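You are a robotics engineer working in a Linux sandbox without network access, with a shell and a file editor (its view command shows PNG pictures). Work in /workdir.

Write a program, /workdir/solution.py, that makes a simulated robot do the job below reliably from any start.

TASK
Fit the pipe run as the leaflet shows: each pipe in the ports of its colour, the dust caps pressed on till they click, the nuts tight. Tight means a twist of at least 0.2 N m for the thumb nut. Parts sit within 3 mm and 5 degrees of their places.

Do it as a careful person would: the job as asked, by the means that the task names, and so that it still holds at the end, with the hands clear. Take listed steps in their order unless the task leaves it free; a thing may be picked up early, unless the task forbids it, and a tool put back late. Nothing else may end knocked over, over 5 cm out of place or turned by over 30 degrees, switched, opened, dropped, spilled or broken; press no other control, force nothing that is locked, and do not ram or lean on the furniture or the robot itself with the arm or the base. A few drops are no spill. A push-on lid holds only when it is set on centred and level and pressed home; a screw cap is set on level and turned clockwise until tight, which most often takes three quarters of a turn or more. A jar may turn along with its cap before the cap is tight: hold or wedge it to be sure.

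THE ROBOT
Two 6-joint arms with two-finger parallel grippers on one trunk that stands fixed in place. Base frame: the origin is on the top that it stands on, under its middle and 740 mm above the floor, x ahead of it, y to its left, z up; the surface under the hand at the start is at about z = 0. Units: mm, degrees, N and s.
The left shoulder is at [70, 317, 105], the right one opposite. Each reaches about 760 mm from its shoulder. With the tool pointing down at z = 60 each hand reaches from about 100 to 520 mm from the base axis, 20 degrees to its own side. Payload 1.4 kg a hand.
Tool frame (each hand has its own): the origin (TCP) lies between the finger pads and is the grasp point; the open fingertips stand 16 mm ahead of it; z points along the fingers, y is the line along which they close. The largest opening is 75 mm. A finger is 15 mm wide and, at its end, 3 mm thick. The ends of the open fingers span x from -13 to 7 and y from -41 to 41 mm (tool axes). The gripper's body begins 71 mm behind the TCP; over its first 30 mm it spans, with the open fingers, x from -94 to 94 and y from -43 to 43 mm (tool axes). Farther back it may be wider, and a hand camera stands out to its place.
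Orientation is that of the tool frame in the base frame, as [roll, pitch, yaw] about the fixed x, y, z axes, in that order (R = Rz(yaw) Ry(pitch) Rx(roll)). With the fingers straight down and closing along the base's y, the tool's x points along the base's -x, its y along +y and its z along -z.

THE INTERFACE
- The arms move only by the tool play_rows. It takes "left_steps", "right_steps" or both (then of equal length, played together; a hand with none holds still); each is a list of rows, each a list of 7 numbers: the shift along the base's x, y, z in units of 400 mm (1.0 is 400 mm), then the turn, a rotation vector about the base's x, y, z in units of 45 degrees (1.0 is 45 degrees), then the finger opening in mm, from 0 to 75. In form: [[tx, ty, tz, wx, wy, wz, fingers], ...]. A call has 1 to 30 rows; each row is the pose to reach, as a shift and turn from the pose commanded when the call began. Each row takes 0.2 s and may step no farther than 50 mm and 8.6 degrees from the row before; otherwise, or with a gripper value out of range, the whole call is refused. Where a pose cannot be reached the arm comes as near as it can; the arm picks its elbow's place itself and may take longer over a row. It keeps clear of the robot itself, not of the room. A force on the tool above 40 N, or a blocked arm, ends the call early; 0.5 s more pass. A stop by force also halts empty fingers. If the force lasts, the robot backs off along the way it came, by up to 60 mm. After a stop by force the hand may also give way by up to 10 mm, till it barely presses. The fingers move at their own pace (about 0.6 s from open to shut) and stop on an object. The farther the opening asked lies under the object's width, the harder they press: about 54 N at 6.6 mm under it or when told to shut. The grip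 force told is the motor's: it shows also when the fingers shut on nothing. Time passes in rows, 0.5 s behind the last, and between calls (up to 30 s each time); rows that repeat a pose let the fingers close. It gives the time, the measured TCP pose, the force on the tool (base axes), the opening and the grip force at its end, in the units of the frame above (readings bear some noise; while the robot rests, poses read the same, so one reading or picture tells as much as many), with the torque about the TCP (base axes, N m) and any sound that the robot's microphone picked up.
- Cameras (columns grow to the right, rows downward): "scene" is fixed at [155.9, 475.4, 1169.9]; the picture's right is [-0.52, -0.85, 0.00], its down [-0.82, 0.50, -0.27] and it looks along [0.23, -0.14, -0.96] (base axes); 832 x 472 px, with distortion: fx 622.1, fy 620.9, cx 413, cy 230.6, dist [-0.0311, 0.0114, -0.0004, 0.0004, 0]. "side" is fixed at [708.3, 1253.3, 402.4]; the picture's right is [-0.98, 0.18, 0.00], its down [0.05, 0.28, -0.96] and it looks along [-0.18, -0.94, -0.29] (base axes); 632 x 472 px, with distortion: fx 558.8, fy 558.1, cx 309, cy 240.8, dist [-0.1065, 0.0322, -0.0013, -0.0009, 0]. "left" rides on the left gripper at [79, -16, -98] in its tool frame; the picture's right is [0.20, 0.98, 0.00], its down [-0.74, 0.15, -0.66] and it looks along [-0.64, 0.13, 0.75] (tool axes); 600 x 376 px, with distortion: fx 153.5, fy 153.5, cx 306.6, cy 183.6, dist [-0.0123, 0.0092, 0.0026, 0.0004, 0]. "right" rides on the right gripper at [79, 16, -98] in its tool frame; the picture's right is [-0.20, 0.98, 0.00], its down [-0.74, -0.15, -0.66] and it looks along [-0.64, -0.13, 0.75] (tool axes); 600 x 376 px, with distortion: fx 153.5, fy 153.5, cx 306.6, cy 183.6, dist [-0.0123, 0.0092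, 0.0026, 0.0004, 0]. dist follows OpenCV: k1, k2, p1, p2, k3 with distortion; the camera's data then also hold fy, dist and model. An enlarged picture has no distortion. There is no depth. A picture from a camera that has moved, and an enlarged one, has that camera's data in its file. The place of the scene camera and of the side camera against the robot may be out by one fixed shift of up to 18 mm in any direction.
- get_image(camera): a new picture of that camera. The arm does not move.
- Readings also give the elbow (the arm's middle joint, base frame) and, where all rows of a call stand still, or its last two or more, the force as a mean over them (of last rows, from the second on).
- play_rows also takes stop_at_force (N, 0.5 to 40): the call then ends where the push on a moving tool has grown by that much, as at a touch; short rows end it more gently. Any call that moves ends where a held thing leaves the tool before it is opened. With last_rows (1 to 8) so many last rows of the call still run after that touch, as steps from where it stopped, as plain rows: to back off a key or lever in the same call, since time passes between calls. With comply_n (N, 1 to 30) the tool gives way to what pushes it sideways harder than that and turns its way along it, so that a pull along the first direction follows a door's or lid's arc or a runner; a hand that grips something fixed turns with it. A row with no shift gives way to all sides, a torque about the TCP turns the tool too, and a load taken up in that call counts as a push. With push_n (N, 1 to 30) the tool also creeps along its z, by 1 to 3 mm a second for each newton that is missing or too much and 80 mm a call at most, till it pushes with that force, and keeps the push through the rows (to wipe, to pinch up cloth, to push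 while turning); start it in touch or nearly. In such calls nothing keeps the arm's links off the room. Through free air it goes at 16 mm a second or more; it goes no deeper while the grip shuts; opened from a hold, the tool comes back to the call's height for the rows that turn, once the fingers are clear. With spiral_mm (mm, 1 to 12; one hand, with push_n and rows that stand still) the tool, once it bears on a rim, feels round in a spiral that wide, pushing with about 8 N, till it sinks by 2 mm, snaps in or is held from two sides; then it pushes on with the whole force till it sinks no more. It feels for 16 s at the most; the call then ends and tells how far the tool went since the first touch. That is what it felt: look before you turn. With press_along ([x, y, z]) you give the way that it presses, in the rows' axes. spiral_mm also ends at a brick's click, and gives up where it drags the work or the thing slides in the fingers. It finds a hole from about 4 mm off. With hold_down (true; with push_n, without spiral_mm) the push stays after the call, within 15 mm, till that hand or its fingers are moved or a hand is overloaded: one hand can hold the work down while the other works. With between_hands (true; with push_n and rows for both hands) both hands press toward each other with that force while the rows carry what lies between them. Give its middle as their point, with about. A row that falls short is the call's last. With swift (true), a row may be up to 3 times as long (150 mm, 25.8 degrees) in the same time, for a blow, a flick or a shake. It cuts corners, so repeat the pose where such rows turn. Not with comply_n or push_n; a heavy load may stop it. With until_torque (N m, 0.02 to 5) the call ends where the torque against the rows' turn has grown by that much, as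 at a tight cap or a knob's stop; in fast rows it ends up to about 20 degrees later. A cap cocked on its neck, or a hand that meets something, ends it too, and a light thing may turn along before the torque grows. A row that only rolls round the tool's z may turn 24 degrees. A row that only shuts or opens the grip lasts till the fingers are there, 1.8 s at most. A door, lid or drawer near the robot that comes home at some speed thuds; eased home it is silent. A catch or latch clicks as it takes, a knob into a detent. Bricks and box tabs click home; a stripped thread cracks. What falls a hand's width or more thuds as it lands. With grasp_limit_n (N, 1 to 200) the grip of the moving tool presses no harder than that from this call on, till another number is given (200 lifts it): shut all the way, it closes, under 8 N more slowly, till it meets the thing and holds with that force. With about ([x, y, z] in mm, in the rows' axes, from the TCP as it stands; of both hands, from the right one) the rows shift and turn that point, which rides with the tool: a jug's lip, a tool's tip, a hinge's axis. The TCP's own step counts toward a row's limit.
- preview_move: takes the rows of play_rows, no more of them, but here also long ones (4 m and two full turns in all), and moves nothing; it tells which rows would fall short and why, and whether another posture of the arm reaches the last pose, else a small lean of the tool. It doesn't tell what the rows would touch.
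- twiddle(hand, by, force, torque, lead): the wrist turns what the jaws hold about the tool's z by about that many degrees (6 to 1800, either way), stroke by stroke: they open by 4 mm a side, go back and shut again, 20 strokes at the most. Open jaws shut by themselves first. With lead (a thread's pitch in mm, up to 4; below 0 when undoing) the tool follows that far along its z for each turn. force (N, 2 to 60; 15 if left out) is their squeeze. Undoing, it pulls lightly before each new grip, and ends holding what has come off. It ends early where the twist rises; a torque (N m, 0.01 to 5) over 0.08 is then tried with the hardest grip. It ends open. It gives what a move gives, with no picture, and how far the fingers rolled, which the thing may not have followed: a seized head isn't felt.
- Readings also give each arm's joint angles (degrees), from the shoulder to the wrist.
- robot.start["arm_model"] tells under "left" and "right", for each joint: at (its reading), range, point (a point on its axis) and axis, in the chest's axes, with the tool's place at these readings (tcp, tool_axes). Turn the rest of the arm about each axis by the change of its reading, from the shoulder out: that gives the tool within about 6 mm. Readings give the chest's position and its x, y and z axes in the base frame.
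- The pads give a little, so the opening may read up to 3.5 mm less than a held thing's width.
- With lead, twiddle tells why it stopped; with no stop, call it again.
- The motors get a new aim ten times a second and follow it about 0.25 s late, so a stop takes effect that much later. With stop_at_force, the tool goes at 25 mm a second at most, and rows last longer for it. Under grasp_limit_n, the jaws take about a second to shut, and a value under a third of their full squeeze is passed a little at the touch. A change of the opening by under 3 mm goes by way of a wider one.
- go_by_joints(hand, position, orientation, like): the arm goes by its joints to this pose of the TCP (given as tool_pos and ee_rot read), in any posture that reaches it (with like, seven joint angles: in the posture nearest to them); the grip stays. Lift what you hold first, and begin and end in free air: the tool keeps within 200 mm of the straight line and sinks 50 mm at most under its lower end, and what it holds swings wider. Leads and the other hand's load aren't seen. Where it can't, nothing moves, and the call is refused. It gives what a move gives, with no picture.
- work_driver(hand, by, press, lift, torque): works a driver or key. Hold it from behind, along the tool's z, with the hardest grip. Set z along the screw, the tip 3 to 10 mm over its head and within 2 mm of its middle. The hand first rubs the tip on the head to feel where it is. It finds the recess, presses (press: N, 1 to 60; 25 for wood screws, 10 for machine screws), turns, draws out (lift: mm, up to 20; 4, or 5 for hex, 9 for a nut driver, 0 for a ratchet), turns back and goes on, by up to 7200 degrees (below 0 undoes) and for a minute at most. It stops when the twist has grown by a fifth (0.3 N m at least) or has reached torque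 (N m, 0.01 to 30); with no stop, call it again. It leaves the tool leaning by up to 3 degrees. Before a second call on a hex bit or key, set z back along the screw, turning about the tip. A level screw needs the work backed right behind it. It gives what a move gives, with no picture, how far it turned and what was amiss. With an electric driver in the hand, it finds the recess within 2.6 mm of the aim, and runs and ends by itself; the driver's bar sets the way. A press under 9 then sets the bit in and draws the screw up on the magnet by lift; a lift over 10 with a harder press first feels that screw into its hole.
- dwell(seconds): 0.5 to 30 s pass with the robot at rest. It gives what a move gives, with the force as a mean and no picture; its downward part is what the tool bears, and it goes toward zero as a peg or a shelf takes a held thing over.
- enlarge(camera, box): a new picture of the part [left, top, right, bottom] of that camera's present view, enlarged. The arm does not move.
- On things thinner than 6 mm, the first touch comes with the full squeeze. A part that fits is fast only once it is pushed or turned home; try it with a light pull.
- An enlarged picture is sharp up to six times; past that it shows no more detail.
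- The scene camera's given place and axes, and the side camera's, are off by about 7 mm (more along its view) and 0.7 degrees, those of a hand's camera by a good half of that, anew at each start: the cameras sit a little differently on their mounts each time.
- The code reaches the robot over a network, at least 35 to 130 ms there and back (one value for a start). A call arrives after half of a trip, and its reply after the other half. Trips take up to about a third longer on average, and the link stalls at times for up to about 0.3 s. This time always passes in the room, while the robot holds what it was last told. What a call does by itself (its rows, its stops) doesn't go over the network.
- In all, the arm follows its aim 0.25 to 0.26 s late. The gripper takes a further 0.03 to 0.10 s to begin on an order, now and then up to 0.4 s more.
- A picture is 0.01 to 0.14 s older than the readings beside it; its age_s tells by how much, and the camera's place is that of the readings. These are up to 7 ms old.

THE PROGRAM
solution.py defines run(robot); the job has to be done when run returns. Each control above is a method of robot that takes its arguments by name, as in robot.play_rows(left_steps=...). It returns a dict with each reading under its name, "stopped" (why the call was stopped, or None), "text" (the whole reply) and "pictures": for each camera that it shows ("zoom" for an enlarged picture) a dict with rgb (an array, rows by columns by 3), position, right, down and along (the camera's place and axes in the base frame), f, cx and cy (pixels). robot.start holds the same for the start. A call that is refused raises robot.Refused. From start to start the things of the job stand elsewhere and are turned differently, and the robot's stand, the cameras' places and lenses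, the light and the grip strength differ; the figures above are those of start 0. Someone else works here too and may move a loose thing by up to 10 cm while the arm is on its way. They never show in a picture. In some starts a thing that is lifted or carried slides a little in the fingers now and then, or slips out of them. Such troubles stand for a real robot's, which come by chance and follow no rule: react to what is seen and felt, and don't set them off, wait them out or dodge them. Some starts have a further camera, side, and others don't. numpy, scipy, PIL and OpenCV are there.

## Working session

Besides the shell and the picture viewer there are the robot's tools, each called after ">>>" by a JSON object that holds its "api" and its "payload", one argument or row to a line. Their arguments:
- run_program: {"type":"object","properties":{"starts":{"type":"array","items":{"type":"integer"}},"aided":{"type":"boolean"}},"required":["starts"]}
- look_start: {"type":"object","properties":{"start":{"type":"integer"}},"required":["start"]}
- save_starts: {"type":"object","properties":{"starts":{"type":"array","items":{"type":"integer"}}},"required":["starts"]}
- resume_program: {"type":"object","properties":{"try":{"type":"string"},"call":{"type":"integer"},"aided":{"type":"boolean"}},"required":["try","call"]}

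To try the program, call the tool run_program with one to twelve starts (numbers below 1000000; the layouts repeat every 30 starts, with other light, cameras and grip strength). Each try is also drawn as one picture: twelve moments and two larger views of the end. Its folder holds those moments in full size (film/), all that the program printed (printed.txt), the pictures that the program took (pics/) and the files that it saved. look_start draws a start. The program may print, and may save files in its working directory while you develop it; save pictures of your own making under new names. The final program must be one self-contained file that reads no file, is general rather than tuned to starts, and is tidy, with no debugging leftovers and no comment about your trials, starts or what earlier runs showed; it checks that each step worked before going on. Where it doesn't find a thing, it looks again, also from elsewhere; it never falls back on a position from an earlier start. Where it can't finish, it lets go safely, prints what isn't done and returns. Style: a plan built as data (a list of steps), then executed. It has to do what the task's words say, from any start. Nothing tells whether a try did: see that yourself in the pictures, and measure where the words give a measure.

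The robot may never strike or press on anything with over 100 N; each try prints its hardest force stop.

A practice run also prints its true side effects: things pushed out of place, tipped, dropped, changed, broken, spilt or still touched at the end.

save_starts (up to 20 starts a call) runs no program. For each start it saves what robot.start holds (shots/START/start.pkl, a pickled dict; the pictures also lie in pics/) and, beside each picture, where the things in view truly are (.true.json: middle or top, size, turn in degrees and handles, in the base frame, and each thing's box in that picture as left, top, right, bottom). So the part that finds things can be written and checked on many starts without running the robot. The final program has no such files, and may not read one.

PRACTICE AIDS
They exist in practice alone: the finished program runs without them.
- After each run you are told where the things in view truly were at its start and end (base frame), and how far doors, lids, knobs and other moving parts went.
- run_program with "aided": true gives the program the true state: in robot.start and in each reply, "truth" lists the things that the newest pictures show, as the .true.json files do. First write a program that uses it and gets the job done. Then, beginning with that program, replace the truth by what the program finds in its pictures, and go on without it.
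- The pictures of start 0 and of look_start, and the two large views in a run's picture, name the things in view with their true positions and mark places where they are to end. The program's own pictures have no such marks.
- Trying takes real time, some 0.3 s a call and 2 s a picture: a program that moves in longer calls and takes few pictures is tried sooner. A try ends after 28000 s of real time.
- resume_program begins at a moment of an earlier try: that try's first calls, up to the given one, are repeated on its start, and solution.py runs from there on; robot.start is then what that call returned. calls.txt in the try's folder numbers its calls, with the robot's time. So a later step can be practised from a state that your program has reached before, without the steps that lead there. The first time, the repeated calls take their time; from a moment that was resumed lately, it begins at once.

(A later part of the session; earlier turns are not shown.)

```bash
cd /workdir; cat src/c_models.py src/d_world.py
```

```text
# ---------------------------------------------------------------- what the things look like

RGB = {"red": (190, 68, 62), "yellow": (216, 180, 54), "blue": (62, 87, 156), "green": (60, 132, 76),
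       "purple": (123, 74, 146), "grey": (122, 120, 119), "plate": (136, 149, 84), "dark": (50, 50, 50),
       "black": (62, 59, 58), "brown": (134, 88, 58), "cream": (218, 208, 182), "cap": (190, 56, 52),
       "nut": (190, 185, 180), "brass": (130, 92, 40), "finger": (55, 53, 50), "tray": (203, 197, 186),
       "paper": (225, 218, 200)}

PLATE_TOP, PORT_TOP, PORT_FLOOR, NIPPLE_TOP, PEDESTAL_TOP, STUD_TOP = 12.0, 33.0, 18.0, 45.3, 39.0, 106.5
PORTS = {"red": (105.0, -30.0), "yellow": (105.0, 0.0), "blue": (105.0, 30.0),
         "green": (148.0, -15.0), "purple": (148.0, 15.0)}
NIPPLE, STUD = (148.0, 61.0), (45.0, 56.0)
BLOCK_HEIGHT = {"black": 18.0, "brown": 24.0, "cream": 16.0}
LOWER_GROOVES, UPPER_GROOVES = (-30.0, 0.0, 30.0), (-15.0, 15.0)
GROOVES = {"black": ((), LOWER_GROOVES), "brown": (LOWER_GROOVES, UPPER_GROOVES), "cream": (UPPER_GROOVES, ())}
PIPE_RADIUS, BEND = 6.0, 18.0


def base_solids():
    solids = [box((-180, 180), (-95, 95), (0, PLATE_TOP), RGB["plate"], lambda p: 0.5 * (p[:, 2] > 11.9))]
    for end in (-1, 1):
        solids.append(box((end * 88, end * 168), (-78, 78), (PLATE_TOP, PORT_TOP), RGB["grey"],
                          lambda p: 1.0 * (p[:, 2] > PLATE_TOP + 0.1)))
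        solids.append(box((end * 34, end * 56), (-68, 68), (PLATE_TOP, PEDESTAL_TOP), RGB["plate"],
                          lambda p: 0.5 * (p[:, 2] > PLATE_TOP + 0.1)))
        for colour, (x, y) in PORTS.items():
            solids.append(post(end * x, y, PORT_TOP, PORT_TOP + 0.3, 12.0, RGB[colour], 2.0, rims=(1,)))
            solids.append(post(end * x, y, PORT_TOP, PORT_TOP + 0.35, 6.8, RGB["dark"], 1.0, rims=(1,)))
        for side in (-1, 1):
            solids.append(post(end * NIPPLE[0], side * NIPPLE[1], PORT_TOP, NIPPLE_TOP, 6.0, RGB["brass"],
                               lambda p: 0.7 * (p[:, 2] < NIPPLE_TOP - 3), (0,)))
            solids.append(post(end * STUD[0], side * STUD[1], PEDESTAL_TOP, STUD_TOP, 4.0, None, 0.5, ()))
    return solids


def block_solids(colour):
    """The long side runs along x, with the origin in the middle of the underside."""
    height = BLOCK_HEIGHT[colour]

    def trust(p):
        grooved = np.zeros(len(p), bool)
        for level, grooves in zip((0.0, height), GROOVES[colour]):
            for x in grooves:
                grooved |= (np.abs(p[:, 0] - x) < 7) & (np.abs(p[:, 2] - level) < 0.1)
        return np.where(grooved, 0.0, np.where(p[:, 2] < 0.1, 0.6, 1.0))
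    holes = [post(x, 0, height - 1, height + 0.05, 4.6, 0.45 * np.array(RGB[colour]), 1.5, (1,)) for x in (-STUD[1], STUD[1])]
    return [box((-68, 68), (-11, 11), (0, height), RGB[colour], trust)] + holes


def pipe_height(colour):
    return 39.0 if PORTS[colour][0] < 120 else 63.0


def pipe_bands(colour):
    half = PORTS[colour][0]
    return np.array([(-half + 20, -half + 44), (-26, 26), (half - 44, half - 20)])


def pipe_solids(colour):
    """The bar runs along x, with the origin in the middle of its axis and the legs below."""
    half, height = PORTS[colour][0], pipe_height(colour)
    marks = np.r_[BEND - half, pipe_bands(colour).ravel(), half - BEND]
    solids = []
    for k in range(7):
        band = k % 2 == 1
        solids.append(Rod((marks[k], 0, 0), (marks[k + 1], 0, 0), PIPE_RADIUS - 0.1,
                          RGB[colour] if band else None, 1.5 if band else 0.8, (0, 1) if band else ()))
    for end in (-1, 1):
        arc = [(end * (half - BEND + BEND * np.sin(a)), 0, BEND * (np.cos(a) - 1)) for a in np.linspace(0, np.pi / 2, 5)]
        solids += [Rod(a, b, PIPE_RADIUS, None, 0.8, ()) for a, b in zip(arc, arc[1:])]
        solids.append(post(end * half, 0, -height, -BEND, PIPE_RADIUS, None, 1.2, (0,)))
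    return solids


def cap_solids():
    return [post(0, 0, 0, 18, 8.9, RGB["cap"], 1.0)]


def nut_solids():
    return [post(0, 0, 19.5, 20, 13.1, RGB["nut"], 0.6, (1,)), post(0, 0, 0, 19.5, 13.0, None, 0.3, (0,)),
            post(0, 0, 19, 20.05, 4.25, RGB["dark"], 2.0, (1,))]


# Cuts through a finger: tool z, x of its back edge, and y of its inner and outer face beyond half the opening.
FINGER = np.array([(16.0, -4.4, 0.0, 2.75), (14.0, -6.4, 0.0, 3.1), (-11.2, -29.6, 0.7, 7.45),
                   (-46.0, -57.4, 3.1, 22.0), (-58.0, -94.0, 3.5, 28.0)])
FINGER_FRONT = 7.0


@lru_cache(64)
def gripper_solids(opening):
    """The fingers and the gripper's body in the tool's frame."""
    solids = [box((-94, 12), (-55, 55), (-90, -58), RGB["finger"]), post(-44, 0, -170, -90, 34, RGB["finger"])]
    for side in (-1, 1):
        for cuts in (FINGER[:3], FINGER[2:4], FINGER[3:]):
            corners = [(x, side * (y + opening / 2), z) for z, back, *faces in cuts for x in (back, FINGER_FRONT) for y in faces]
            solids.append(Hull(corners, RGB["finger"], lambda p: 1.0 * (p[:, 2] > 0) + 0.5 * (p[:, 2] > -10) + 0.3 * (p[:, 2] > -35)))
    return solids


def gripper_balls(hand, opening):
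    """Balls (x, y, z, radius) on the fingers, the gripper's body and its camera, in the tool's frame."""
    balls = []
    for z in np.r_[16:-12:-4, -12:-59:-7.5]:
        back, inner, outer = (np.interp(-z, -FINGER[:, 0], FINGER[:, k]) for k in (1, 2, 3))
        cut = [(x, outer) for x in np.linspace(back, FINGER_FRONT, 2 + int((FINGER_FRONT - back) / 7))]
        cut += [(back, inner), (FINGER_FRONT, inner)]
        balls += [(x, side * (y + opening / 2), z, 0.5 + max(0.0, -z) / 25) for x, y in cut for side in (-1, 1)]
    wide = max(50.0, opening / 2 + 24)
    balls += [(x, y, -68, 10) for x in np.linspace(-88, 6, 9) for y in np.linspace(-wide, wide, 9)]
    balls += [(-44, 0, z, 52) for z in (-112, -140)] + [(x, -16 * SIDE[hand], -116, 12) for x in (15, 35, 55)]
    return np.array(balls + [(86, -17 * SIDE[hand], -106, 26)], float)


def camera_mount(hand):
    s = SIDE[hand]
    axes = np.array([[0.203 * s, -0.7385, -0.6431], [0.9792, 0.153 * s, 0.1332 * s], [0.0, -0.6567, 0.7541]])
    return pose((78.7, -16.3 * s, -98.4), Rotation.from_matrix(axes).as_matrix())


def lattice(xs, ys):
    return np.array([(x, y) for x in xs for y in ys], float)


def ring(radius, count=12):
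    angles = np.linspace(0, 2 * np.pi, count, endpoint=False)
    return radius * np.c_[np.cos(angles), np.sin(angles)]


def grip(x, z, lean=0.0, roll=0.0, pad=9.0):
    """The tool's pose with this point of a part between its pads, leaning about the closing line and the part's x."""
    return pose((x, 0, z), turn((roll, 0, 0)) @ turn((0, lean, 0)) @ TOOL_DOWN) @ pose((0, 0, -pad))


class Kind:
    """A sort of thing: its solids, the pattern by which it is spotted from above, and how it may be held.

    The pattern is seen at the height sight: the colour shows at the points inner and not at the points outer.
    stand is the height of its origin when it stands upright. tips are the points that lead the way into its seat."""

    def __init__(self, name, solids, colour=None, inner=(), outer=(), sight=0.0, grain=2.5,
                 stand=0.0, width=0.0, tips=(), grips=(), balls=()):
        self.name, self.solids, self.colour = name, solids, colour
        self.inner, self.outer, self.sight, self.grain = inner, outer, sight, grain
        self.stand, self.width, self.tips, self.balls = stand, width, np.array(tips, float), np.array(balls, float)
        self.round = len(tips) == 1
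        ends = np.array([place(T, [-half, half]) for T, half, _ in (solid.bounds() for solid in solids)]).reshape(-1, 3)
        self.low, self.high = ends.min(0), ends.max(0)
        self.turns = np.array([flat_pose(0, 0, 0, a) for a in range(0, 360, 10 if self.round else 180)])
        self.grips, self.grip_costs = np.array([g for g, _ in grips]), np.array([cost for _, cost in grips])
        self.square = np.array([stand > 0 or abs(g[2, 1]) < 0.01 for g in self.grips])

    def around(self, T, slack):
        """Points all over the box that holds a thing of this kind at this pose, with this much room to spare."""
        xs, ys, zs = (np.linspace(a - slack, b + slack, n) for a, b, n in zip(self.low, self.high, (9, 5, 2)))
        return place(T, [(x, y, z) for x in xs for y in ys for z in zs])

    def lifted(self, T, pattern):
        """Where the points of a pattern lie on a thing at this pose."""
        return place(T, np.c_[pattern, np.full(len(pattern), self.sight - self.stand)])


def low_grips(tips_up, places, leans, roll=0.0):
    """Grips, each with a cost, on a part that lies on the bench, with the fingertips this far above its underside."""
    grips = []
    for lean in leans:
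        corners = place(grip(0, 0, lean), [(FINGER_FRONT, 0, 16), (FINGER[0, 1], 0, 16)])
        grips += [(pose((0, 0, tips_up)) @ pose(R=turn((roll, 0, 0))) @ grip(x, -corners[:, 2].min(), lean),
                   abs(lean) / 8 + abs(x) / 20 + abs(roll) / 3) for x in places]
    return grips


def cap_kind():
    return Kind("dust cap", cap_solids(), RGB["cap"], np.vstack([ring(2, 4), ring(5, 6)]), ring(24), 10.0, width=18.0,
                tips=[(0, 0, 0)], grips=low_grips(4.5, [0], range(-32, 41, 4)), balls=[(0, 0, 9, 12)])


def nut_kind():
    return Kind("thumb nut", nut_solids(), RGB["nut"], ring(9), ring(29), 17.0, width=26.0,
                tips=[(0, 0, 0)], grips=low_grips(5.0, [0], range(-32, 41, 4)), balls=[(0, 0, 12, 15)])


def block_kind(colour):
    height, along = BLOCK_HEIGHT[colour], np.linspace(-60, 60, 13)
    outer = np.vstack([lattice(along, (-27, 27)), lattice((-84, 84), (-6, -3, 0, 3, 6))])
    balls = [(x, y, z, 3) for x in np.linspace(-65, 65, 12) for y in (-8, 8) for z in (3, height - 3)]
    grips = low_grips(10.0 if height > 20 else 4.5, (0, -16, 16, -32, 32), range(-32, 41, 4))
    for roll in (-24, -16, -8, -1, 1, 8, 16, 24):
        grips += low_grips(max(height - 14, 4 + abs(roll) / 4), (0, -28, 28, -56, 56), range(-32, 41, 8), roll)
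    return Kind(colour + " block", block_solids(colour), RGB[colour], lattice(along, (-5, 5)), outer, 0.6 * height,
                width=22.0, tips=[(-STUD[1], 0, 0), (STUD[1], 0, 0)], grips=grips, balls=balls)


def pipe_kind(colour):
    half, height = PORTS[colour][0], pipe_height(colour)
    bands = np.concatenate([np.linspace(a + 4, b - 4, 6) for a, b in pipe_bands(colour)])
    outer = np.vstack([lattice(bands, (-16, 16)), lattice((-42, -36, 36, 42), (-1, 0, 1))])
    balls = [(x, 0, 0, 7) for x in np.linspace(-half + 8, half - 8, 25)]
    balls += [(x, 0, z, 7) for x in (-half, half) for z in np.linspace(7 - height, -10, 6)]
    places = (-21, -8, -66, 8, -82) if half < 120 else (-78, -92, -21, -108, -124)
    grips = [(grip(x, 0, lean, roll, 7.0), k + abs(lean) / 10 + abs(roll) / 12) for k, x in enumerate(places)
             for lean in range(-32, 41, 8) for roll in range(-80, 81, 8)]
    return Kind(colour + " pipe", pipe_solids(colour), RGB[colour], lattice(bands, (0,)), outer, height + 3, stand=height,
                width=2 * PIPE_RADIUS, tips=[(-half, 0, -height), (half, 0, -height)], grips=grips, balls=balls)


KINDS = {"cap": cap_kind(), "nut": nut_kind(), **{c: block_kind(c) for c in BLOCK_HEIGHT}, **{c: pipe_kind(c) for c in PORTS}}
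FIXTURE = Kind("base plate", base_solids(), RGB["plate"],
               np.vstack([lattice((-70, -20, 0, 20, 70), (-75, -40, 0, 40, 75)), lattice((-165, -130, 130, 165), (-87, 87))]),
               np.vstack([lattice((-135, 135), (-45, 0, 45)), lattice((-140, -50, 50, 140), (-122, 122)), lattice((-205, 205), (-50, 50))]),
               PLATE_TOP + 4, 5.0)

# The workplace as it is laid out around the base plate, whose y points to the leaflet and the wall behind it.
TRAY = Kind("tray", [box((-92.5, 92.5), (-162, 162), (0, 16), RGB["tray"], lambda p: 1.0 * (p[:, 2] > 0.1))])
LEAFLET = Kind("leaflet", [box((-210, 210), (0, 3), (0, 297), RGB["paper"], 1.0), box((-205, 205), (4, 120), (40, 285))])
ROOM = Kind("room", [box((-1500, 1500), (392, 500), (0, 1200)), box((-1500, 1500), (365, 400), (380, 1200)),
                     box((740, 1400), (-110, 400), (0, 70)), box((870, 1400), (175, 400), (0, 280)),
                     box((-1400, -700), (-200, 400), (0, 110))])
TRAY_PLACE, LEAFLET_PLACE = pose((-315, 35, 0)), pose((0, 182, 5), turn((-30.5, 0, 0)))
BENCH_AREA = lattice(np.arange(-580, 721, 20), np.arange(-320, 371, 20))


# ---------------------------------------------------------------- what is known of the scene

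# What lies between an arm's readings and the truth, with the usual value and spread of each term.
FOOT, ZEROS, SAG, TIP, MOUNT, LOCAL = slice(0, 6), slice(6, 11), slice(11, 14), slice(14, 17), slice(17, 23), slice(23, 29)
ARM_TERMS = np.array([3, -3, -3, -0.15, -1, 0, 0, 0.3, 0, 0, 0, 0.055, 0.03, 0.3, -1, 0, -2, 1, 0, 3] + [0] * 9, float)
ARM_SPREAD = np.array([9, 5, 3.5, 0.4, 0.6, 0.5, 0.8, 0.8, 3, 2, 3.5, 0.03, 0.06, 0.15, 1.5, 1.5, 1.5,
                       5, 5, 5, 0.35, 0.35, 0.35, 1.0, 1.0, 1.0, 0.25, 0.25, 0.25])


def joint_errors(q, terms):
    shoulder, elbow, wrist = terms[SAG]
    return np.r_[0, terms[ZEROS]] + weight_torques(q) * (0, shoulder, elbow, wrist, wrist, 0)


def arm_ends(hand, terms):
    """The poses that go before and behind the nominal chain."""
    foot = arm_foot(hand)
    return pose(foot) @ nudge(terms[FOOT]) @ pose(-foot), pose(terms[TIP]) @ nudge(terms[LOCAL])


class Thing:
    """Its pose is given in its parent: an arm's tool, another thing, or the bench for None."""

    def __init__(self, kind, T, parent=None):
        self.kind, self.pose, self.parent = kind, T, parent
        self.slot, self.fitted = None, False

    def where(self):
        return self.pose if self.parent is None else self.parent.where() @ self.pose


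class Scene:
    """Keeps the things' poses and the arms' calibration, as one Kalman filter over all that the hand cameras see."""

    def __init__(self, arms):
        self.arms, self.things = arms, []
        for k, arm in enumerate(arms):
            arm.slot = slice(k * len(ARM_TERMS), (k + 1) * len(ARM_TERMS))
        self.cover = np.diag(np.tile(ARM_SPREAD ** 2, len(arms)))

    def put(self, thing, T, parent, spread):
        """Adds the thing, or forgets what was known of it, and gives it this pose."""
        if thing.slot is None:
            thing.slot = slice(len(self.cover), len(self.cover) + 6)
            self.cover = np.pad(self.cover, (0, 6))
        if thing not in self.things:
            self.things.append(thing)
        thing.pose, thing.parent = T, parent
        self.cover[thing.slot, :] = self.cover[:, thing.slot] = 0
        self.cover[thing.slot, thing.slot] = spread
        return thing

    def loosen(self, thing, spread):
        self.cover[thing.slot, thing.slot] += spread

    def drop(self, thing):
        self.things.remove(thing)
        if thing.slot.stop == len(self.cover):
            self.cover, thing.slot = self.cover[:-6, :-6].copy(), None

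    def drift(self, arm):
        """The part of the calibration that holds only nearby fades with the way gone since the last look."""
        gone = nudge_of(inv(arm.last_look) @ arm.where())
        keep = 0.95 * np.exp(-np.linalg.norm(gone[:3]) / 120 - np.linalg.norm(gone[3:]) / 25)
        local = np.arange(len(self.cover))[arm.slot][LOCAL]
        arm.terms[LOCAL] *= keep
        self.cover[local, :] *= keep
        self.cover[:, local] *= keep
        self.cover[local, local] += (1 - keep ** 2) * ARM_SPREAD[LOCAL] ** 2
        arm.last_look = arm.where()

    def sensitivity(self, arm, thing):
        """How the thing seems nudged, as this arm's camera sees it, by an error in each term of the filter."""
        H, back = np.zeros((6, len(self.cover))), inv(thing.where()) @ arm.camera()
        owners = [thing]
        while owners[-1].parent is not None:
            owners.append(owners[-1].parent)
        for owner in owners:
            if isinstance(owner, Thing) and owner.slot is not None:
                H[:, owner.slot] = carry_over(inv(thing.where()) @ owner.where())
        for moved in self.arms:
            if moved is arm or moved in owners:
                for k in range(len(ARM_TERMS)):
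                    moved.terms[k] += 0.01
                    H[:, moved.slot.start + k] = nudge_of(back @ inv(arm.camera()) @ thing.where()) / 0.01
                    moved.terms[k] -= 0.01
        return H

    def in_view(self, arm, but=None):
        """All else that is known, as a list of (solids, pose)."""
        others = [(t.kind.solids, t.where()) for t in self.things if t is not but and t.kind is not ROOM]
        return others + self.robot_solids(arm) * (but is None or but.kind.name != "fingers")

    def robot_solids(self, arm, q=None):
        """The whole robot as a list of (solids, pose), with this arm at the readings q if they are given."""
        return [(POLE, np.eye(4))] + [part for each in self.arms for part in each.solids(q if each is arm else None)]

    def measure(self, arm, thing, pictures, start=None):
        H = self.sensitivity(arm, thing)
        spread = H @ self.cover @ H.T + spread_of(0.02, 0.02, 0.02, 0.005, 0.005, 0.005)
        fit = fit_body(pictures, arm.camera(), thing.kind.solids, thing.where(), spread, self.in_view(arm, thing), start=start)
        fit.sensitivity, fit.spread = H, spread
        return fit

    def accept(self, arm, thing, fit):
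        seen = inv(arm.camera()) @ fit.pose
        gain = self.cover @ fit.sensitivity.T @ np.linalg.inv(fit.spread)
        for _ in range(3):
            change = gain @ nudge_of(inv(thing.where()) @ arm.camera() @ seen)
            for each in self.arms:
                each.terms += change[each.slot]
            for each in self.things:
                each.pose = each.pose @ nudge(change[each.slot])
        left = np.linalg.inv(np.linalg.inv(fit.spread) + 0.3 * fit.info)
        self.cover -= gain @ (fit.spread - left) @ gain.T
        self.cover = (self.cover + self.cover.T) / 2
```

```bash
cd /workdir; cat src/e_space.py src/f_arm.py src/g_see.py
```

```text
# ---------------------------------------------------------------- keeping clear

POLE = [post(-8, 0, 0, 75, 56), Rod((-8, 0, 0), (-110, 0, 800), 34)]


def foot_solids(hand):
    x, y, _ = arm_foot(hand)
    return [box((x - 38, x + 38), (y - 102, y + 102), (0, 4)), post(x, y, 0, 65, 40), post(x, y, 65, 150, 56)]


class Obstacles:
    """Boxes and cylinders, from a list of (solids, pose)."""

    def __init__(self, scene):
        parts = [(T, *solid.bounds()) for solids, T in scene for solid in solids]
        parts = [(T @ inner, half, is_round) for T, inner, half, is_round in parts if half.min() > 0.6]
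        self.frames, self.half, self.round = (np.array(column) for column in zip(*parts))

    def distances(self, points, rows=slice(None)):
        """From each obstacle to each point."""
        frames, half = self.frames[rows], self.half[rows, None, :]
        local = np.abs((points - frames[:, None, :3, 3]) @ frames[:, :3, :3])
        is_round = self.round[rows]
        local[is_round, :, 0] = np.hypot(local[is_round, :, 0], local[is_round, :, 1])
        local -= half
        local[is_round, :, 1] = -99
        return np.sqrt((np.maximum(local, 0) ** 2).sum(-1)) + np.minimum(local.max(-1), 0)

    def gap(self, balls, enough=25.0):
        """The least gap to any of the balls, if under enough."""
        middle = balls[:, :3].mean(0)
        reach = (np.linalg.norm(balls[:, :3] - middle, axis=1) + balls[:, 3]).max()
        near = np.nonzero(self.distances(middle[None])[:, 0] < reach + enough)[0]
        return min(enough, (self.distances(balls[:, :3], near) - balls[:, 3]).min()) if len(near) else enough


def place_balls(T, balls):
    return np.c_[place(T, balls[:, :3]), balls[:, 3]]


class Space:
    """The room that one arm has while the other rests, with its fingers at some opening and perhaps a load between them."""

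    def __init__(self, scene, arm, opening, ignore=None, load=None):
        self.arm = arm
        self.things = [(t.kind.solids, t.where()) for t in scene.things if t is not ignore and t.parent is not arm]
        fixed = [(POLE, np.eye(4))] + [(foot_solids(a.hand), arm_ends(a.hand, a.terms)[0]) for a in scene.arms]
        for other in scene.arms:
            if other is not arm:
                tool = other.where(other.rest)
                balls = np.vstack([other.link_balls(other.rest), place_balls(tool, gripper_balls(other.hand, 0)[-6:])])
                fixed += [([post(x, y, z - r, z + r, r + 8) for x, y, z, r in balls], np.eye(4)),
                          ([box((-100, 18), (-72, 72), (-95, 20))], tool)]
        self.obstacles = Obstacles(self.things + fixed)
        balls = gripper_balls(arm.hand, opening)
        self.groups = [balls[balls[:, 2] > -20], balls[balls[:, 2] <= -20]] + ([] if load is None else [load])

    def gaps(self, q):
        """The gap to the nearest thing, and that to the bench."""
        T, links = self.arm.where(q), self.arm.link_balls(q)
        groups = [place_balls(T, balls) for balls in self.groups]
        hand = np.vstack(groups)
        own = np.linalg.norm(hand[::3, None, :3] - links[None, :4, :3], axis=-1) - hand[::3, None, 3] - links[:4, 3]
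        gap = min([own.min()] + [self.obstacles.gap(balls) for balls in groups + [links[2:]]])
        return gap, (hand[:, 2] - hand[:, 3]).min()

    def gap(self, q):
        return min(self.gaps(q)) if joint_room(q) > -1 else -99.0

    def open_between(self, a, b, margin):
        steps = self.arm.rows_between(a, b, 22.0, 6.0)[:-1]
        return all(self.gap(q) >= margin for q in steps[len(steps) // 2::-1] + steps[len(steps) // 2 + 1:]) if steps else True

    def gate(self, q):
        """Readings a little above or behind q at which the arm has room all round, or as much as can be had."""
        T, first = self.arm.where(q), self.gap(q)
        best, most = q, first
        for by in (12, 25, 45, 70):
            for other in self.arm.joints(np.array([raised(T, by), backed(T, by)])):
                if most < 16 and self.gap(other) > most + 2 and self.open_between(q, other, first - 1):
                    best, most = other, self.gap(other)
        return best

    def route(self, start, goal):
        """Joint readings to pass on a short way from start to goal that keeps clear of everything."""
        margin = min(14.0, max(2.0, min(self.gap(start), self.gap(goal)) - 1.5))
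        if self.open_between(start, goal, margin):
            return [goal]
        for scatter in (0, 25, 80):
            nodes = [start, goal] + [q for q in self.stopovers(start, goal, scatter) if self.gap(q) >= margin + 4]
            nodes = np.array(nodes)
            lengths = np.linalg.norm((nodes[:, None] - nodes) * (1, 1.3, 1, 0.6, 0.6, 0.3), axis=-1) + 4
            checked = {(0, 1)}
            lengths[0, 1] = lengths[1, 0] = np.inf
            for _ in range(60):
                before = dijkstra(lengths, indices=0, return_predecessors=True)[1]
                if before[1] < 0:
                    break
                way = [1]
                while way[0] != 0:
                    way.insert(0, before[way[0]])
                for i, j in zip(way, way[1:]):
                    if (i, j) not in checked and not self.open_between(nodes[i], nodes[j], margin):
                        lengths[i, j] = lengths[j, i] = np.inf
                        break
                    checked.add((i, j))
                else:
                    return list(nodes[way[1:]])
        raise Trouble(f"no free way for the {self.arm.hand} arm")

    def stopovers(self, start, goal, scatter):
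        """Postures raised above the straight way and drawn in toward the arm's foot, and some at random."""
        hand, found = self.arm.hand, []
        for share in (0.0, 0.5, 1.0):
            q = start + share * (goal - start)
            T, inward = forward(hand, q), -turn((0, 0, q[0]))[:, 0]
            found += [inverse(hand, shifted(T, up * UP + back * inward)) for up in (25, 55, 95, 150) for back in (0, 70, 160)]
            found.append(np.r_[q[0], HOME[1:5], q[5]])
        found = [np.clip(q, JOINT_LOW + 3, JOINT_HIGH - 3) for q in found if np.isfinite(q).all()]
        chance = np.random.default_rng(scatter)
        return found + [found[chance.integers(len(found))] + chance.normal(0, (20, 12, 12, 12, 20, 45)) for _ in range(scatter)]


# ---------------------------------------------------------------- driving an arm

FRICTION_LAG = np.array([0.54, 0.8, 0.95, 0.78, 0.85, 0.85])
GEAR_PLAY = np.array([0.18, 0.05, 0.02, 0.05, 0.08, 0.05])
JOINT_SPRING = np.radians([80.0, 80.0, 80.0, 25.0, 10.0, 10.0])
HOME = np.array([0.0, -35.0, 110.0, 80.0, 0.0, 0.0])
OPEN = 75.0
FAST, SLOW, CREEP = 36.0, 14.0, 6.0


class Trouble(Exception):
    """A step did not go as planned."""


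class Arm:
    """Moves one arm along paths of joint readings, with commands that lead each joint by its friction's lag."""

    def __init__(self, robot, hand):
        self.robot, self.hand = robot, hand
        self.terms, self.parent, self.gain = ARM_TERMS.copy(), None, np.ones(3)
        self.lens = Picture(robot.start["pictures"][hand])
        self.q = self.aim = self.rest = joints_of(hand, robot.start[hand + "_joint angles"])
        self.grip = OPEN
        self.read(robot.start)
        self.last_look = self.where()

    def where(self, q=None):
        """The true pose of the tool, as far as it is known."""
        q = self.q if q is None else q
        before, behind = arm_ends(self.hand, self.terms)
        return before @ forward(self.hand, q + joint_errors(q, self.terms)) @ behind

    def camera(self, q=None):
        mount = self.terms[MOUNT]
        return self.where(q) @ shifted(camera_mount(self.hand), mount[:3]) @ pose(R=turn(mount[3:]))

    def joints(self, T):
        """The readings at which the tool truly has this pose, or each of a stack of poses."""
        before, behind = arm_ends(self.hand, self.terms)
        q = inverse(self.hand, inv(before) @ T @ inv(behind))
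        return q - joint_errors(q - joint_errors(q, self.terms), self.terms)

    def link_balls(self, q):
        """Balls along the upper arm (the first four), the forearm and the wrist."""
        _, shoulder, elbow, knuckle, wrist, _ = place(arm_ends(self.hand, self.terms)[0], chain(self.hand, q)[1])
        balls = [(*(shoulder + share * (elbow - shoulder)), 42) for share in (0.2, 0.4, 0.6, 0.8)]
        balls += [(*(elbow + share * (knuckle - elbow)), 55 if share in (0, 1) else 42) for share in (0, 0.25, 0.5, 0.75, 1)]
        return np.array(balls + [(*wrist, 74)])

    def solids(self, q=None):
        """The arm as a list of (solids, pose), for what it hides."""
        q = self.q if q is None else q
        _, shoulder, elbow, knuckle, wrist, _ = chain(self.hand, q)[1]
        links = [Rod(shoulder, elbow, 40), Rod(elbow, knuckle, 40), Rod(knuckle, wrist, 36)] + foot_solids(self.hand)
        return [(links, arm_ends(self.hand, self.terms)[0]), (gripper_solids(self.width), self.where(q))]

    def read(self, reply):
        name = self.hand + "_"
        turned = Rotation.from_euler("xyz", reply[name + "ee_rot"], degrees=True).as_matrix()
        motors = joints_of(self.hand, reply[name + "joint angles"])
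        again = inverse(self.hand, pose(reply[name + "tool_pos"], turned))
        if np.abs(again - motors).max() < 0.4:
            motors = (motors + again) / 2
        self.q = np.clip(self.q, motors - GEAR_PLAY, motors + GEAR_PLAY)
        self.width, self.squeeze = max(0.0, reply[name + "grip_width"]), reply[name + "grasp_force"]
        self.force = np.array(reply[name + "force"])
        self.heard = reply.get("text", "")

    def anchor(self):
        """Makes the commanded pose known, by commanding the present one outright."""
        aim = np.clip(self.q, JOINT_LOW + 1, JOINT_HIGH - 1)
        T = forward(self.hand, aim)
        angles = Rotation.from_matrix(T[:3, :3]).as_euler("xyz", degrees=True)
        self.read(self.robot.go_by_joints(hand=self.hand, position=list(T[:3, 3]), orientation=list(angles)))
        self.aim = aim

    def play(self, aims, **options):
        aims = [np.clip(aim, JOINT_LOW, JOINT_HIGH) for aim in aims]
        aims = [q for a, b in zip([self.aim] + aims, aims) for q in self.rows_between(a, b, 46.0, 8.0)]
        for first in range(0, len(aims), 30):
            origin, rows = forward(self.hand, self.aim), []
            for aim in aims[first:first + 30]:
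                T = forward(self.hand, aim)
                rows.append([*(T[:3, 3] - origin[:3, 3]) / 400, *turn_of(T[:3, :3] @ origin[:3, :3].T) / 45, self.grip])
            reply = self.robot.play_rows(**{self.hand + "_steps": rows}, **options)
            self.aim = aim
            self.read(reply)
            dbg_play(self, reply)  #dbg
            if reply["stopped"]:
                self.anchor()
                raise Trouble(f"the {self.hand} arm was stopped: {reply['stopped']}")

    def rows_between(self, a, b, stride, swing):
        """Even steps from a to b, none of which shifts the tool by more than stride or turns it by more than swing."""
        rates = np.array([jacobian(self.hand, q) @ (b - a) for q in (a, (a + b) / 2, b)])
        shift, turned = (np.linalg.norm(part, axis=1).max() for part in (rates[:, :3], rates[:, 3:]))
        count = int(max(1, np.ceil(max(shift / stride, turned / swing, np.abs(b - a).max() / swing))))
        return [a + (b - a) * (k + 1) / count for k in range(count)]

    def follow(self, path, stride=FAST):
        """Goes through the joint readings of path, by at most stride mm a row."""
        aims, last, lead = [], self.q, self.aim - self.q
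        for point in path:
            moving = np.abs(point - last) > 0.12
            lead = np.where(moving, FRICTION_LAG * np.sign(point - last), lead)
            point = np.where(moving, point, last)
            aims += [q + lead for q in self.rows_between(last, point, stride, min(6.5, stride / 3))]
            aims += aims[-1:] * (stride > 20)
            self.q, last = np.where(np.abs(point - last) > 1, point - lead, self.q), point
        self.play(aims + aims[-1:])
        if stride > 20 and np.abs(self.q - last).max() > 4:
            self.anchor()
            raise Trouble(f"the {self.hand} arm fell short")

    def glide(self, *poses, stride=SLOW):
        """Takes the tool along straight lines through these poses."""
        stops = []
        for start, end in zip((self.where(),) + poses, poses):
            way = nudge_of(inv(start) @ end)
            count = int(np.linalg.norm(way[:3]) / 18) + 1
            stops += [start @ nudge(way * (k + 1) / count) for k in range(count)]
        path = self.joints(np.array(stops))
        if joint_room(path).min() < -3:
            raise Trouble(f"the {self.hand} arm cannot go straight on")
        self.follow(list(path), stride)

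    def trim(self, change):
        """Turns the joints by these small angles, and eases the pull on those that are to stay."""
        lag, way = self.aim - self.q, np.sign(change)
        lead = np.where(way * lag > 0.5 * FRICTION_LAG, lag, 0.7 * FRICTION_LAG * way)
        aim = self.q + np.where(np.abs(change) > 0.04, change + lead, np.clip(lag, -0.6 * FRICTION_LAG, 0.6 * FRICTION_LAG))
        self.play([(self.aim + 2 * aim) / 3, aim, aim])

    def lean_on(self, force):
        """The turn of the joints' aims that makes the tool push with this force, in N along the base's axes."""
        return np.degrees(jacobian(self.hand, self.q)[:3].T @ force) / 1000 / JOINT_SPRING

    def set_grip(self, opening, **options):
        self.grip = float(np.clip(opening, 0, OPEN))
        self.play([self.aim] * 3, **options)

    def picture(self, window=(0, 0, 600, 376)):
        picture = Picture(self.robot.enlarge(camera=self.hand, box=[int(v) for v in window])["pictures"]["zoom"])
        dbg_picture(picture)  #dbg
        return picture

    def window(self, points, margin=6.0):
        """The part of the camera's view that holds those of these points that it can see."""
        uv = self.lens.pixels(place(inv(self.camera()), points))
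        uv = uv[self.lens.inside(uv, -10)]
        if not len(uv):
            raise Trouble(f"the {self.hand} camera cannot see the place")
        low, high, size = uv.min(0) - margin, uv.max(0) + margin, self.lens.size
        extent = size * np.clip(((high - low) / size).max(), 1 / 6, 1)
        corner = np.clip((low + high - extent) / 2, 0, size - extent)
        return np.r_[corner, corner + extent].round()


# ---------------------------------------------------------------- looking

SCAN_POSTURES = np.array([(-25, 85, 85, 45, -100), (-25, 85, 85, -45, 100)], float)
QUARTERS = [(0, 0, 300, 188), (300, 0, 600, 188), (0, 188, 300, 376), (300, 188, 600, 376)]
FINGER_WINDOW = (210, 120, 410, 246)


def resting_spread(kind, shift, yaw):
    """How a thing that stands on the bench may lie about its upright pose. A pipe may stand on the tray or astride the plate."""
    if kind.stand:
        return spread_of(shift, shift, 8, 2.5, 4, yaw)
    return spread_of(shift, shift, 0.3, 0.1, 0.1, 0.01 if kind.round else yaw)


class Lookout:
    """Moves the arms about and looks at things with the hand cameras."""

    def __init__(self, robot):
        self.arms = [Arm(robot, hand) for hand in SIDE]
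        self.scene = Scene(self.arms)
        self.fixture, self.tray, self.leaflet = (Thing(kind, np.eye(4)) for kind in (FIXTURE, TRAY, LEAFLET))
        self.parts = []

    def held_by(self, arm):
        return next((thing for thing in self.scene.things if thing.parent is arm), None)

    def travel(self, arm, q):
        """Takes the arm to these readings by a free way, once the other arm is at rest."""
        for other in self.arms:
            if other is not arm and np.abs(other.q - other.rest).max() > 3:
                self.travel(other, other.rest)
        held = self.held_by(arm)
        load = None if held is None else place_balls(held.pose, held.kind.balls)
        space = Space(self.scene, arm, arm.width, load=load)
        out, into = space.gate(arm.q), space.gate(q)
        way = space.route(out, into)
        if out is not arm.q:
            arm.follow([out], SLOW)
        arm.follow(way)
        if into is not q:
            arm.follow([q], SLOW)

    def share_of(self, arm, picture, points, colour, but=None):
        """How far the picture shows this colour at those of the points that nothing hides, and how many of them these are."""
        camera = arm.camera()
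        uv, rays = picture.pixels(place(inv(camera), points)), points - camera[:3, 3]
        depth = cast(self.scene.in_view(arm, but), camera[:3, 3], unit(rays))[0]
        seen = picture.inside(uv) & (depth > np.linalg.norm(rays, axis=1) - 3)
        like = likeness(sample(picture.rgb, uv[None])[0] * arm.gain, colour)
        return (like * seen).sum() / max(1, seen.sum()), seen.mean()

    def shows(self, arm, picture, thing, T):
        """Whether the thing's colour fills its outline at this pose, and ends there."""
        kind = thing.kind
        if kind.colour is None:
            return True
        within, around = (self.share_of(arm, picture, kind.lifted(T, p), kind.colour, thing) for p in (kind.inner, kind.outer))
        dbg("shows", kind.name, within, around)  #dbg
        return within[1] > 0.3 and within[0] - around[0] > 0.3

    def snap(self, arm, thing, points=None):
        """A close picture of the thing, or of these points, wide enough for what is uncertain."""
        self.scene.drift(arm)
        H = self.scene.sensitivity(arm, thing)
        slack = 2 + 2 * np.sqrt(np.trace((H @ self.scene.cover @ H.T)[:3, :3]) / 3)
        return arm.picture(arm.window(thing.kind.around(thing.where(), slack) if points is None else points))

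    def correct(self, arm, thing, pictures, least=0.4, coloured=False):
        """Corrects what is known by how the pictures show the thing, and tells whether they do."""
        fit = self.scene.measure(arm, thing, pictures)
        seen = fit.support >= least and fit.count >= 8 and (not coloured or self.shows(arm, pictures[0], thing, fit.pose))
        dbg_fit("correct", self, arm, thing, pictures, fit, seen)  #dbg
        if seen:
            self.scene.accept(arm, thing, fit)
        return seen

    def check_camera(self, arm):
        """Finds how the camera sits on its mount, from the fingers' outline."""
        for opening in (OPEN, 20.0):
            arm.set_grip(opening)
            fingers = Thing(Kind("fingers", gripper_solids(arm.width)), np.eye(4), arm)
            if not self.correct(arm, fingers, [arm.picture(FINGER_WINDOW)], 0.3):
                raise Trouble(f"the {arm.hand} camera does not show the fingers")

    def wide_view(self, arm, windows):
        self.scene.drift(arm)
        pictures = [arm.picture(window) for window in windows]
        gains = [gain for gain in (picture.white_gain() for picture in pictures) if gain is not None]
        if gains:
            arm.gain = np.median(gains, 0)
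        return pictures

    def sightings(self, arm, pictures, kind, count):
        """Poses at which a thing of this kind seems to stand, leaving out what is known to be something else."""
        beneath = (FIXTURE, TRAY, ROOM) if kind.stand else (ROOM,)
        known = [(t.kind.solids, t.where()) for t in self.scene.things if t.kind is not kind and t.kind not in beneath]
        masks = [p.uncovered(arm.camera(), known + self.scene.robot_solids(arm)) for p in pictures]
        return match_pattern(pictures, masks, arm.camera(), arm.gain, kind, count)

    def identify(self, arm, thing, T):
        """Looks closely at a pose where the thing seems to stand, and notes it there if it does."""
        kind = thing.kind
        picture = arm.picture(arm.window(kind.around(T, 14)))
        others = [(t.kind.solids, t.where()) for t in self.scene.things if t.kind is not ROOM] + self.scene.robot_solids(arm)
        spread = resting_spread(kind, 4, 2.5) + spread_of(0, 0, 1, 0.3, 0.3, 0) * (60 if kind is FIXTURE else 6)
        if kind is FIXTURE:
            fits = [fit_body([picture], arm.camera(), kind.solids, T @ half, spread, others) for half in kind.turns]
            colours = [self.port_colours(arm, picture, fit.pose) for fit in fits]
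            fit, seen = fits[np.argmax(colours)], max(colours) > 0.1 + 2 * min(colours)
        else:
            fit = fit_body([picture], arm.camera(), kind.solids, T, spread, others)
            seen = self.shows(arm, picture, thing, fit.pose)
        seen = seen and fit.support > 0.4 and fit.count > 10
        dbg_fit("identify", self, arm, thing, [picture], fit, seen, T)  #dbg
        if seen:
            upright = flat_pose(*fit.pose[:2, 3], kind.stand, yaw_of(fit.pose))
            self.scene.put(thing, upright, None, resting_spread(kind, 40, 10))
            self.scene.accept(arm, thing, self.scene.measure(arm, thing, [picture], start=fit.pose))
        return seen

    def port_colours(self, arm, picture, T):
        """How well the rings around the ports have their colours with the plate at this pose."""
        shares = []
        for colour, (x, y) in PORTS.items():
            points = np.vstack([np.c_[ring(9.4) + (end * x, y), np.full(12, PORT_TOP + 0.3)] for end in (-1, 1)])
            shares.append(self.share_of(arm, picture, place(T, points), RGB[colour])[0])
        dbg("ports", np.array(shares))  #dbg
        return np.mean(shares)

    def find_fixture(self):
        """Looks all round with the arms drawn in, since the walls are not known until the base plate is."""
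        starts = [arm.q[0] for arm in self.arms]
        for swing in (0, -45, 45, -90, 90):
            for arm, start in zip(self.arms, starts):
                for posture in SCAN_POSTURES:
                    arm.follow([np.r_[np.clip(start + swing * SIDE[arm.hand], -120, 120), posture]])
                    arm.rest = arm.q
                    pictures = self.wide_view(arm, [(0, 0, 600, 376)])
                    if any(self.identify(arm, self.fixture, T) for T in self.sightings(arm, pictures, FIXTURE, 2)):
                        return
        raise Trouble("the base plate was not found")

    def get_bearings(self):
        for arm in self.arms:
            arm.anchor()
            arm.follow([np.r_[arm.q[0], HOME[1:]]])
            arm.rest = arm.q
            self.check_camera(arm)
        self.find_fixture()
        leaning = carry_over(inv(pose(R=LEAFLET_PLACE[:3, :3])))
        self.scene.put(Thing(ROOM, np.eye(4)), np.eye(4), self.fixture, np.zeros((6, 6)))
        self.scene.put(self.tray, TRAY_PLACE, self.fixture, spread_of(5, 5, 0.3, 0.1, 0.1, 1))
        self.scene.put(self.leaflet, LEAFLET_PLACE, self.fixture, leaning @ spread_of(28, 16, 1, 0.7, 0.1, 4) @ leaning.T)
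        for arm in self.arms:
            space = Space(self.scene, arm, OPEN)
            rests = [np.r_[outward * SIDE[arm.hand], HOME[1:]] for outward in (90, 60, 120, 30, 0)]
            rest = max(rests, key=space.gap)
            arm.follow(space.route(arm.q, rest))
            arm.rest = rest

    def viewpoints(self, points):
        """Free scanning postures of both arms, each with how well it shows each of the points and in which quarter."""
        tall = [(t.kind.solids, t.where()) for t in (self.leaflet,)]
        found = []
        for arm in self.arms:
            space = Space(self.scene, arm, arm.width)
            for q in (np.r_[base, posture] for base in range(-100, 101, 25) for posture in SCAN_POSTURES):
                if space.gap(q) > 20:
                    camera = arm.camera(q)
                    uv, rays = arm.lens.pixels(place(inv(camera), points)), points - camera[:3, 3]
                    free = arm.lens.uncovered(camera, tall + self.scene.robot_solids(arm, q))
                    free = sample(cv2.erode(free, np.ones((13, 13)), borderValue=0), uv[None])[0]
                    quality = free * np.clip((-unit(rays)[:, 2] - 0.55) / 0.3, 0, 1)
                    found.append((arm, q, quality, (uv[:, 0] > 300) + 2 * (uv[:, 1] > 188)))
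        return found

    def on_bench(self, T):
        x, y, _ = place(inv(self.fixture.where()), T[:3, 3])
        return np.abs(BENCH_AREA - (x, y)).sum(1).min() < 30

    def spot(self, arm, pictures):
        """Finds those of the missing parts that these pictures show."""
        for kind in dict.fromkeys(part.kind for part in sorted(self.missing(), key=lambda part: -part.kind.high[0])):
            alike = [part for part in self.parts if part.kind is kind]
            poses = [T for T in self.sightings(arm, pictures, kind, len(alike) + 2) if self.on_bench(T)]
            known = [part.where()[:2, 3] for part in alike if part in self.scene.things]
            pairs = sorted((np.linalg.norm(T[:2, 3] - at), i, j) for i, T in enumerate(poses) for j, at in enumerate(known))
            matched = {}
            for distance, i, j in pairs:
                if distance < 40 and i not in matched and j not in matched.values():
                    matched[i] = j
            for i, T in enumerate(poses):
                wanted = [part for part in alike if part not in self.scene.things]
                if wanted and i not in matched:
                    self.identify(arm, wanted[0], T)

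    def missing(self):
        return [part for part in self.parts if part not in self.scene.things]

    def survey(self, near=None, views=16):
        """Looks over the bench from one viewpoint after another, first around near, until no part is missing."""
        points = place(self.fixture.where(), np.c_[BENCH_AREA, np.full(len(BENCH_AREA), 10.0)])
        centre, reach = (self.fixture.where()[:2, 3], 500) if near is None else (near[:2], 90)
        need = 0.002 + np.exp(-0.5 * (np.linalg.norm(points[:, :2] - centre, axis=1) / reach) ** 2)
        options = self.viewpoints(points)
        for _ in range(min(views, len(options))):
            if not self.missing():
                break
            gains = [need @ quality / (250 + np.abs(q - arm.q).max()) for arm, q, quality, _ in options]
            arm, q, quality, quarter = options.pop(int(np.argmax(gains)))
            self.travel(arm, q)
            self.check_furniture(arm)
            worth = np.bincount(quarter, need * quality, 4)
            self.spot(arm, self.wide_view(arm, [window for window, w in zip(QUARTERS, worth) if w >= 0.06 * worth.max()]))
            need *= 1 - 0.85 * quality

    def check_furniture(self, arm):
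        """Takes a bearing on the base plate, and on the tray and the leaflet the first time that they show well."""
        free = arm.lens.uncovered(arm.camera(), self.scene.robot_solids(arm))
        for thing in (self.fixture, self.tray, self.leaflet):
            uv = arm.lens.pixels(place(inv(arm.camera()), thing.kind.around(thing.where(), 0)))
            if not thing.fitted and sample(free, uv[None]).mean() > 0.6:
                thing.fitted = self.correct(arm, thing, [self.snap(arm, thing)]) and thing is not self.fixture
```

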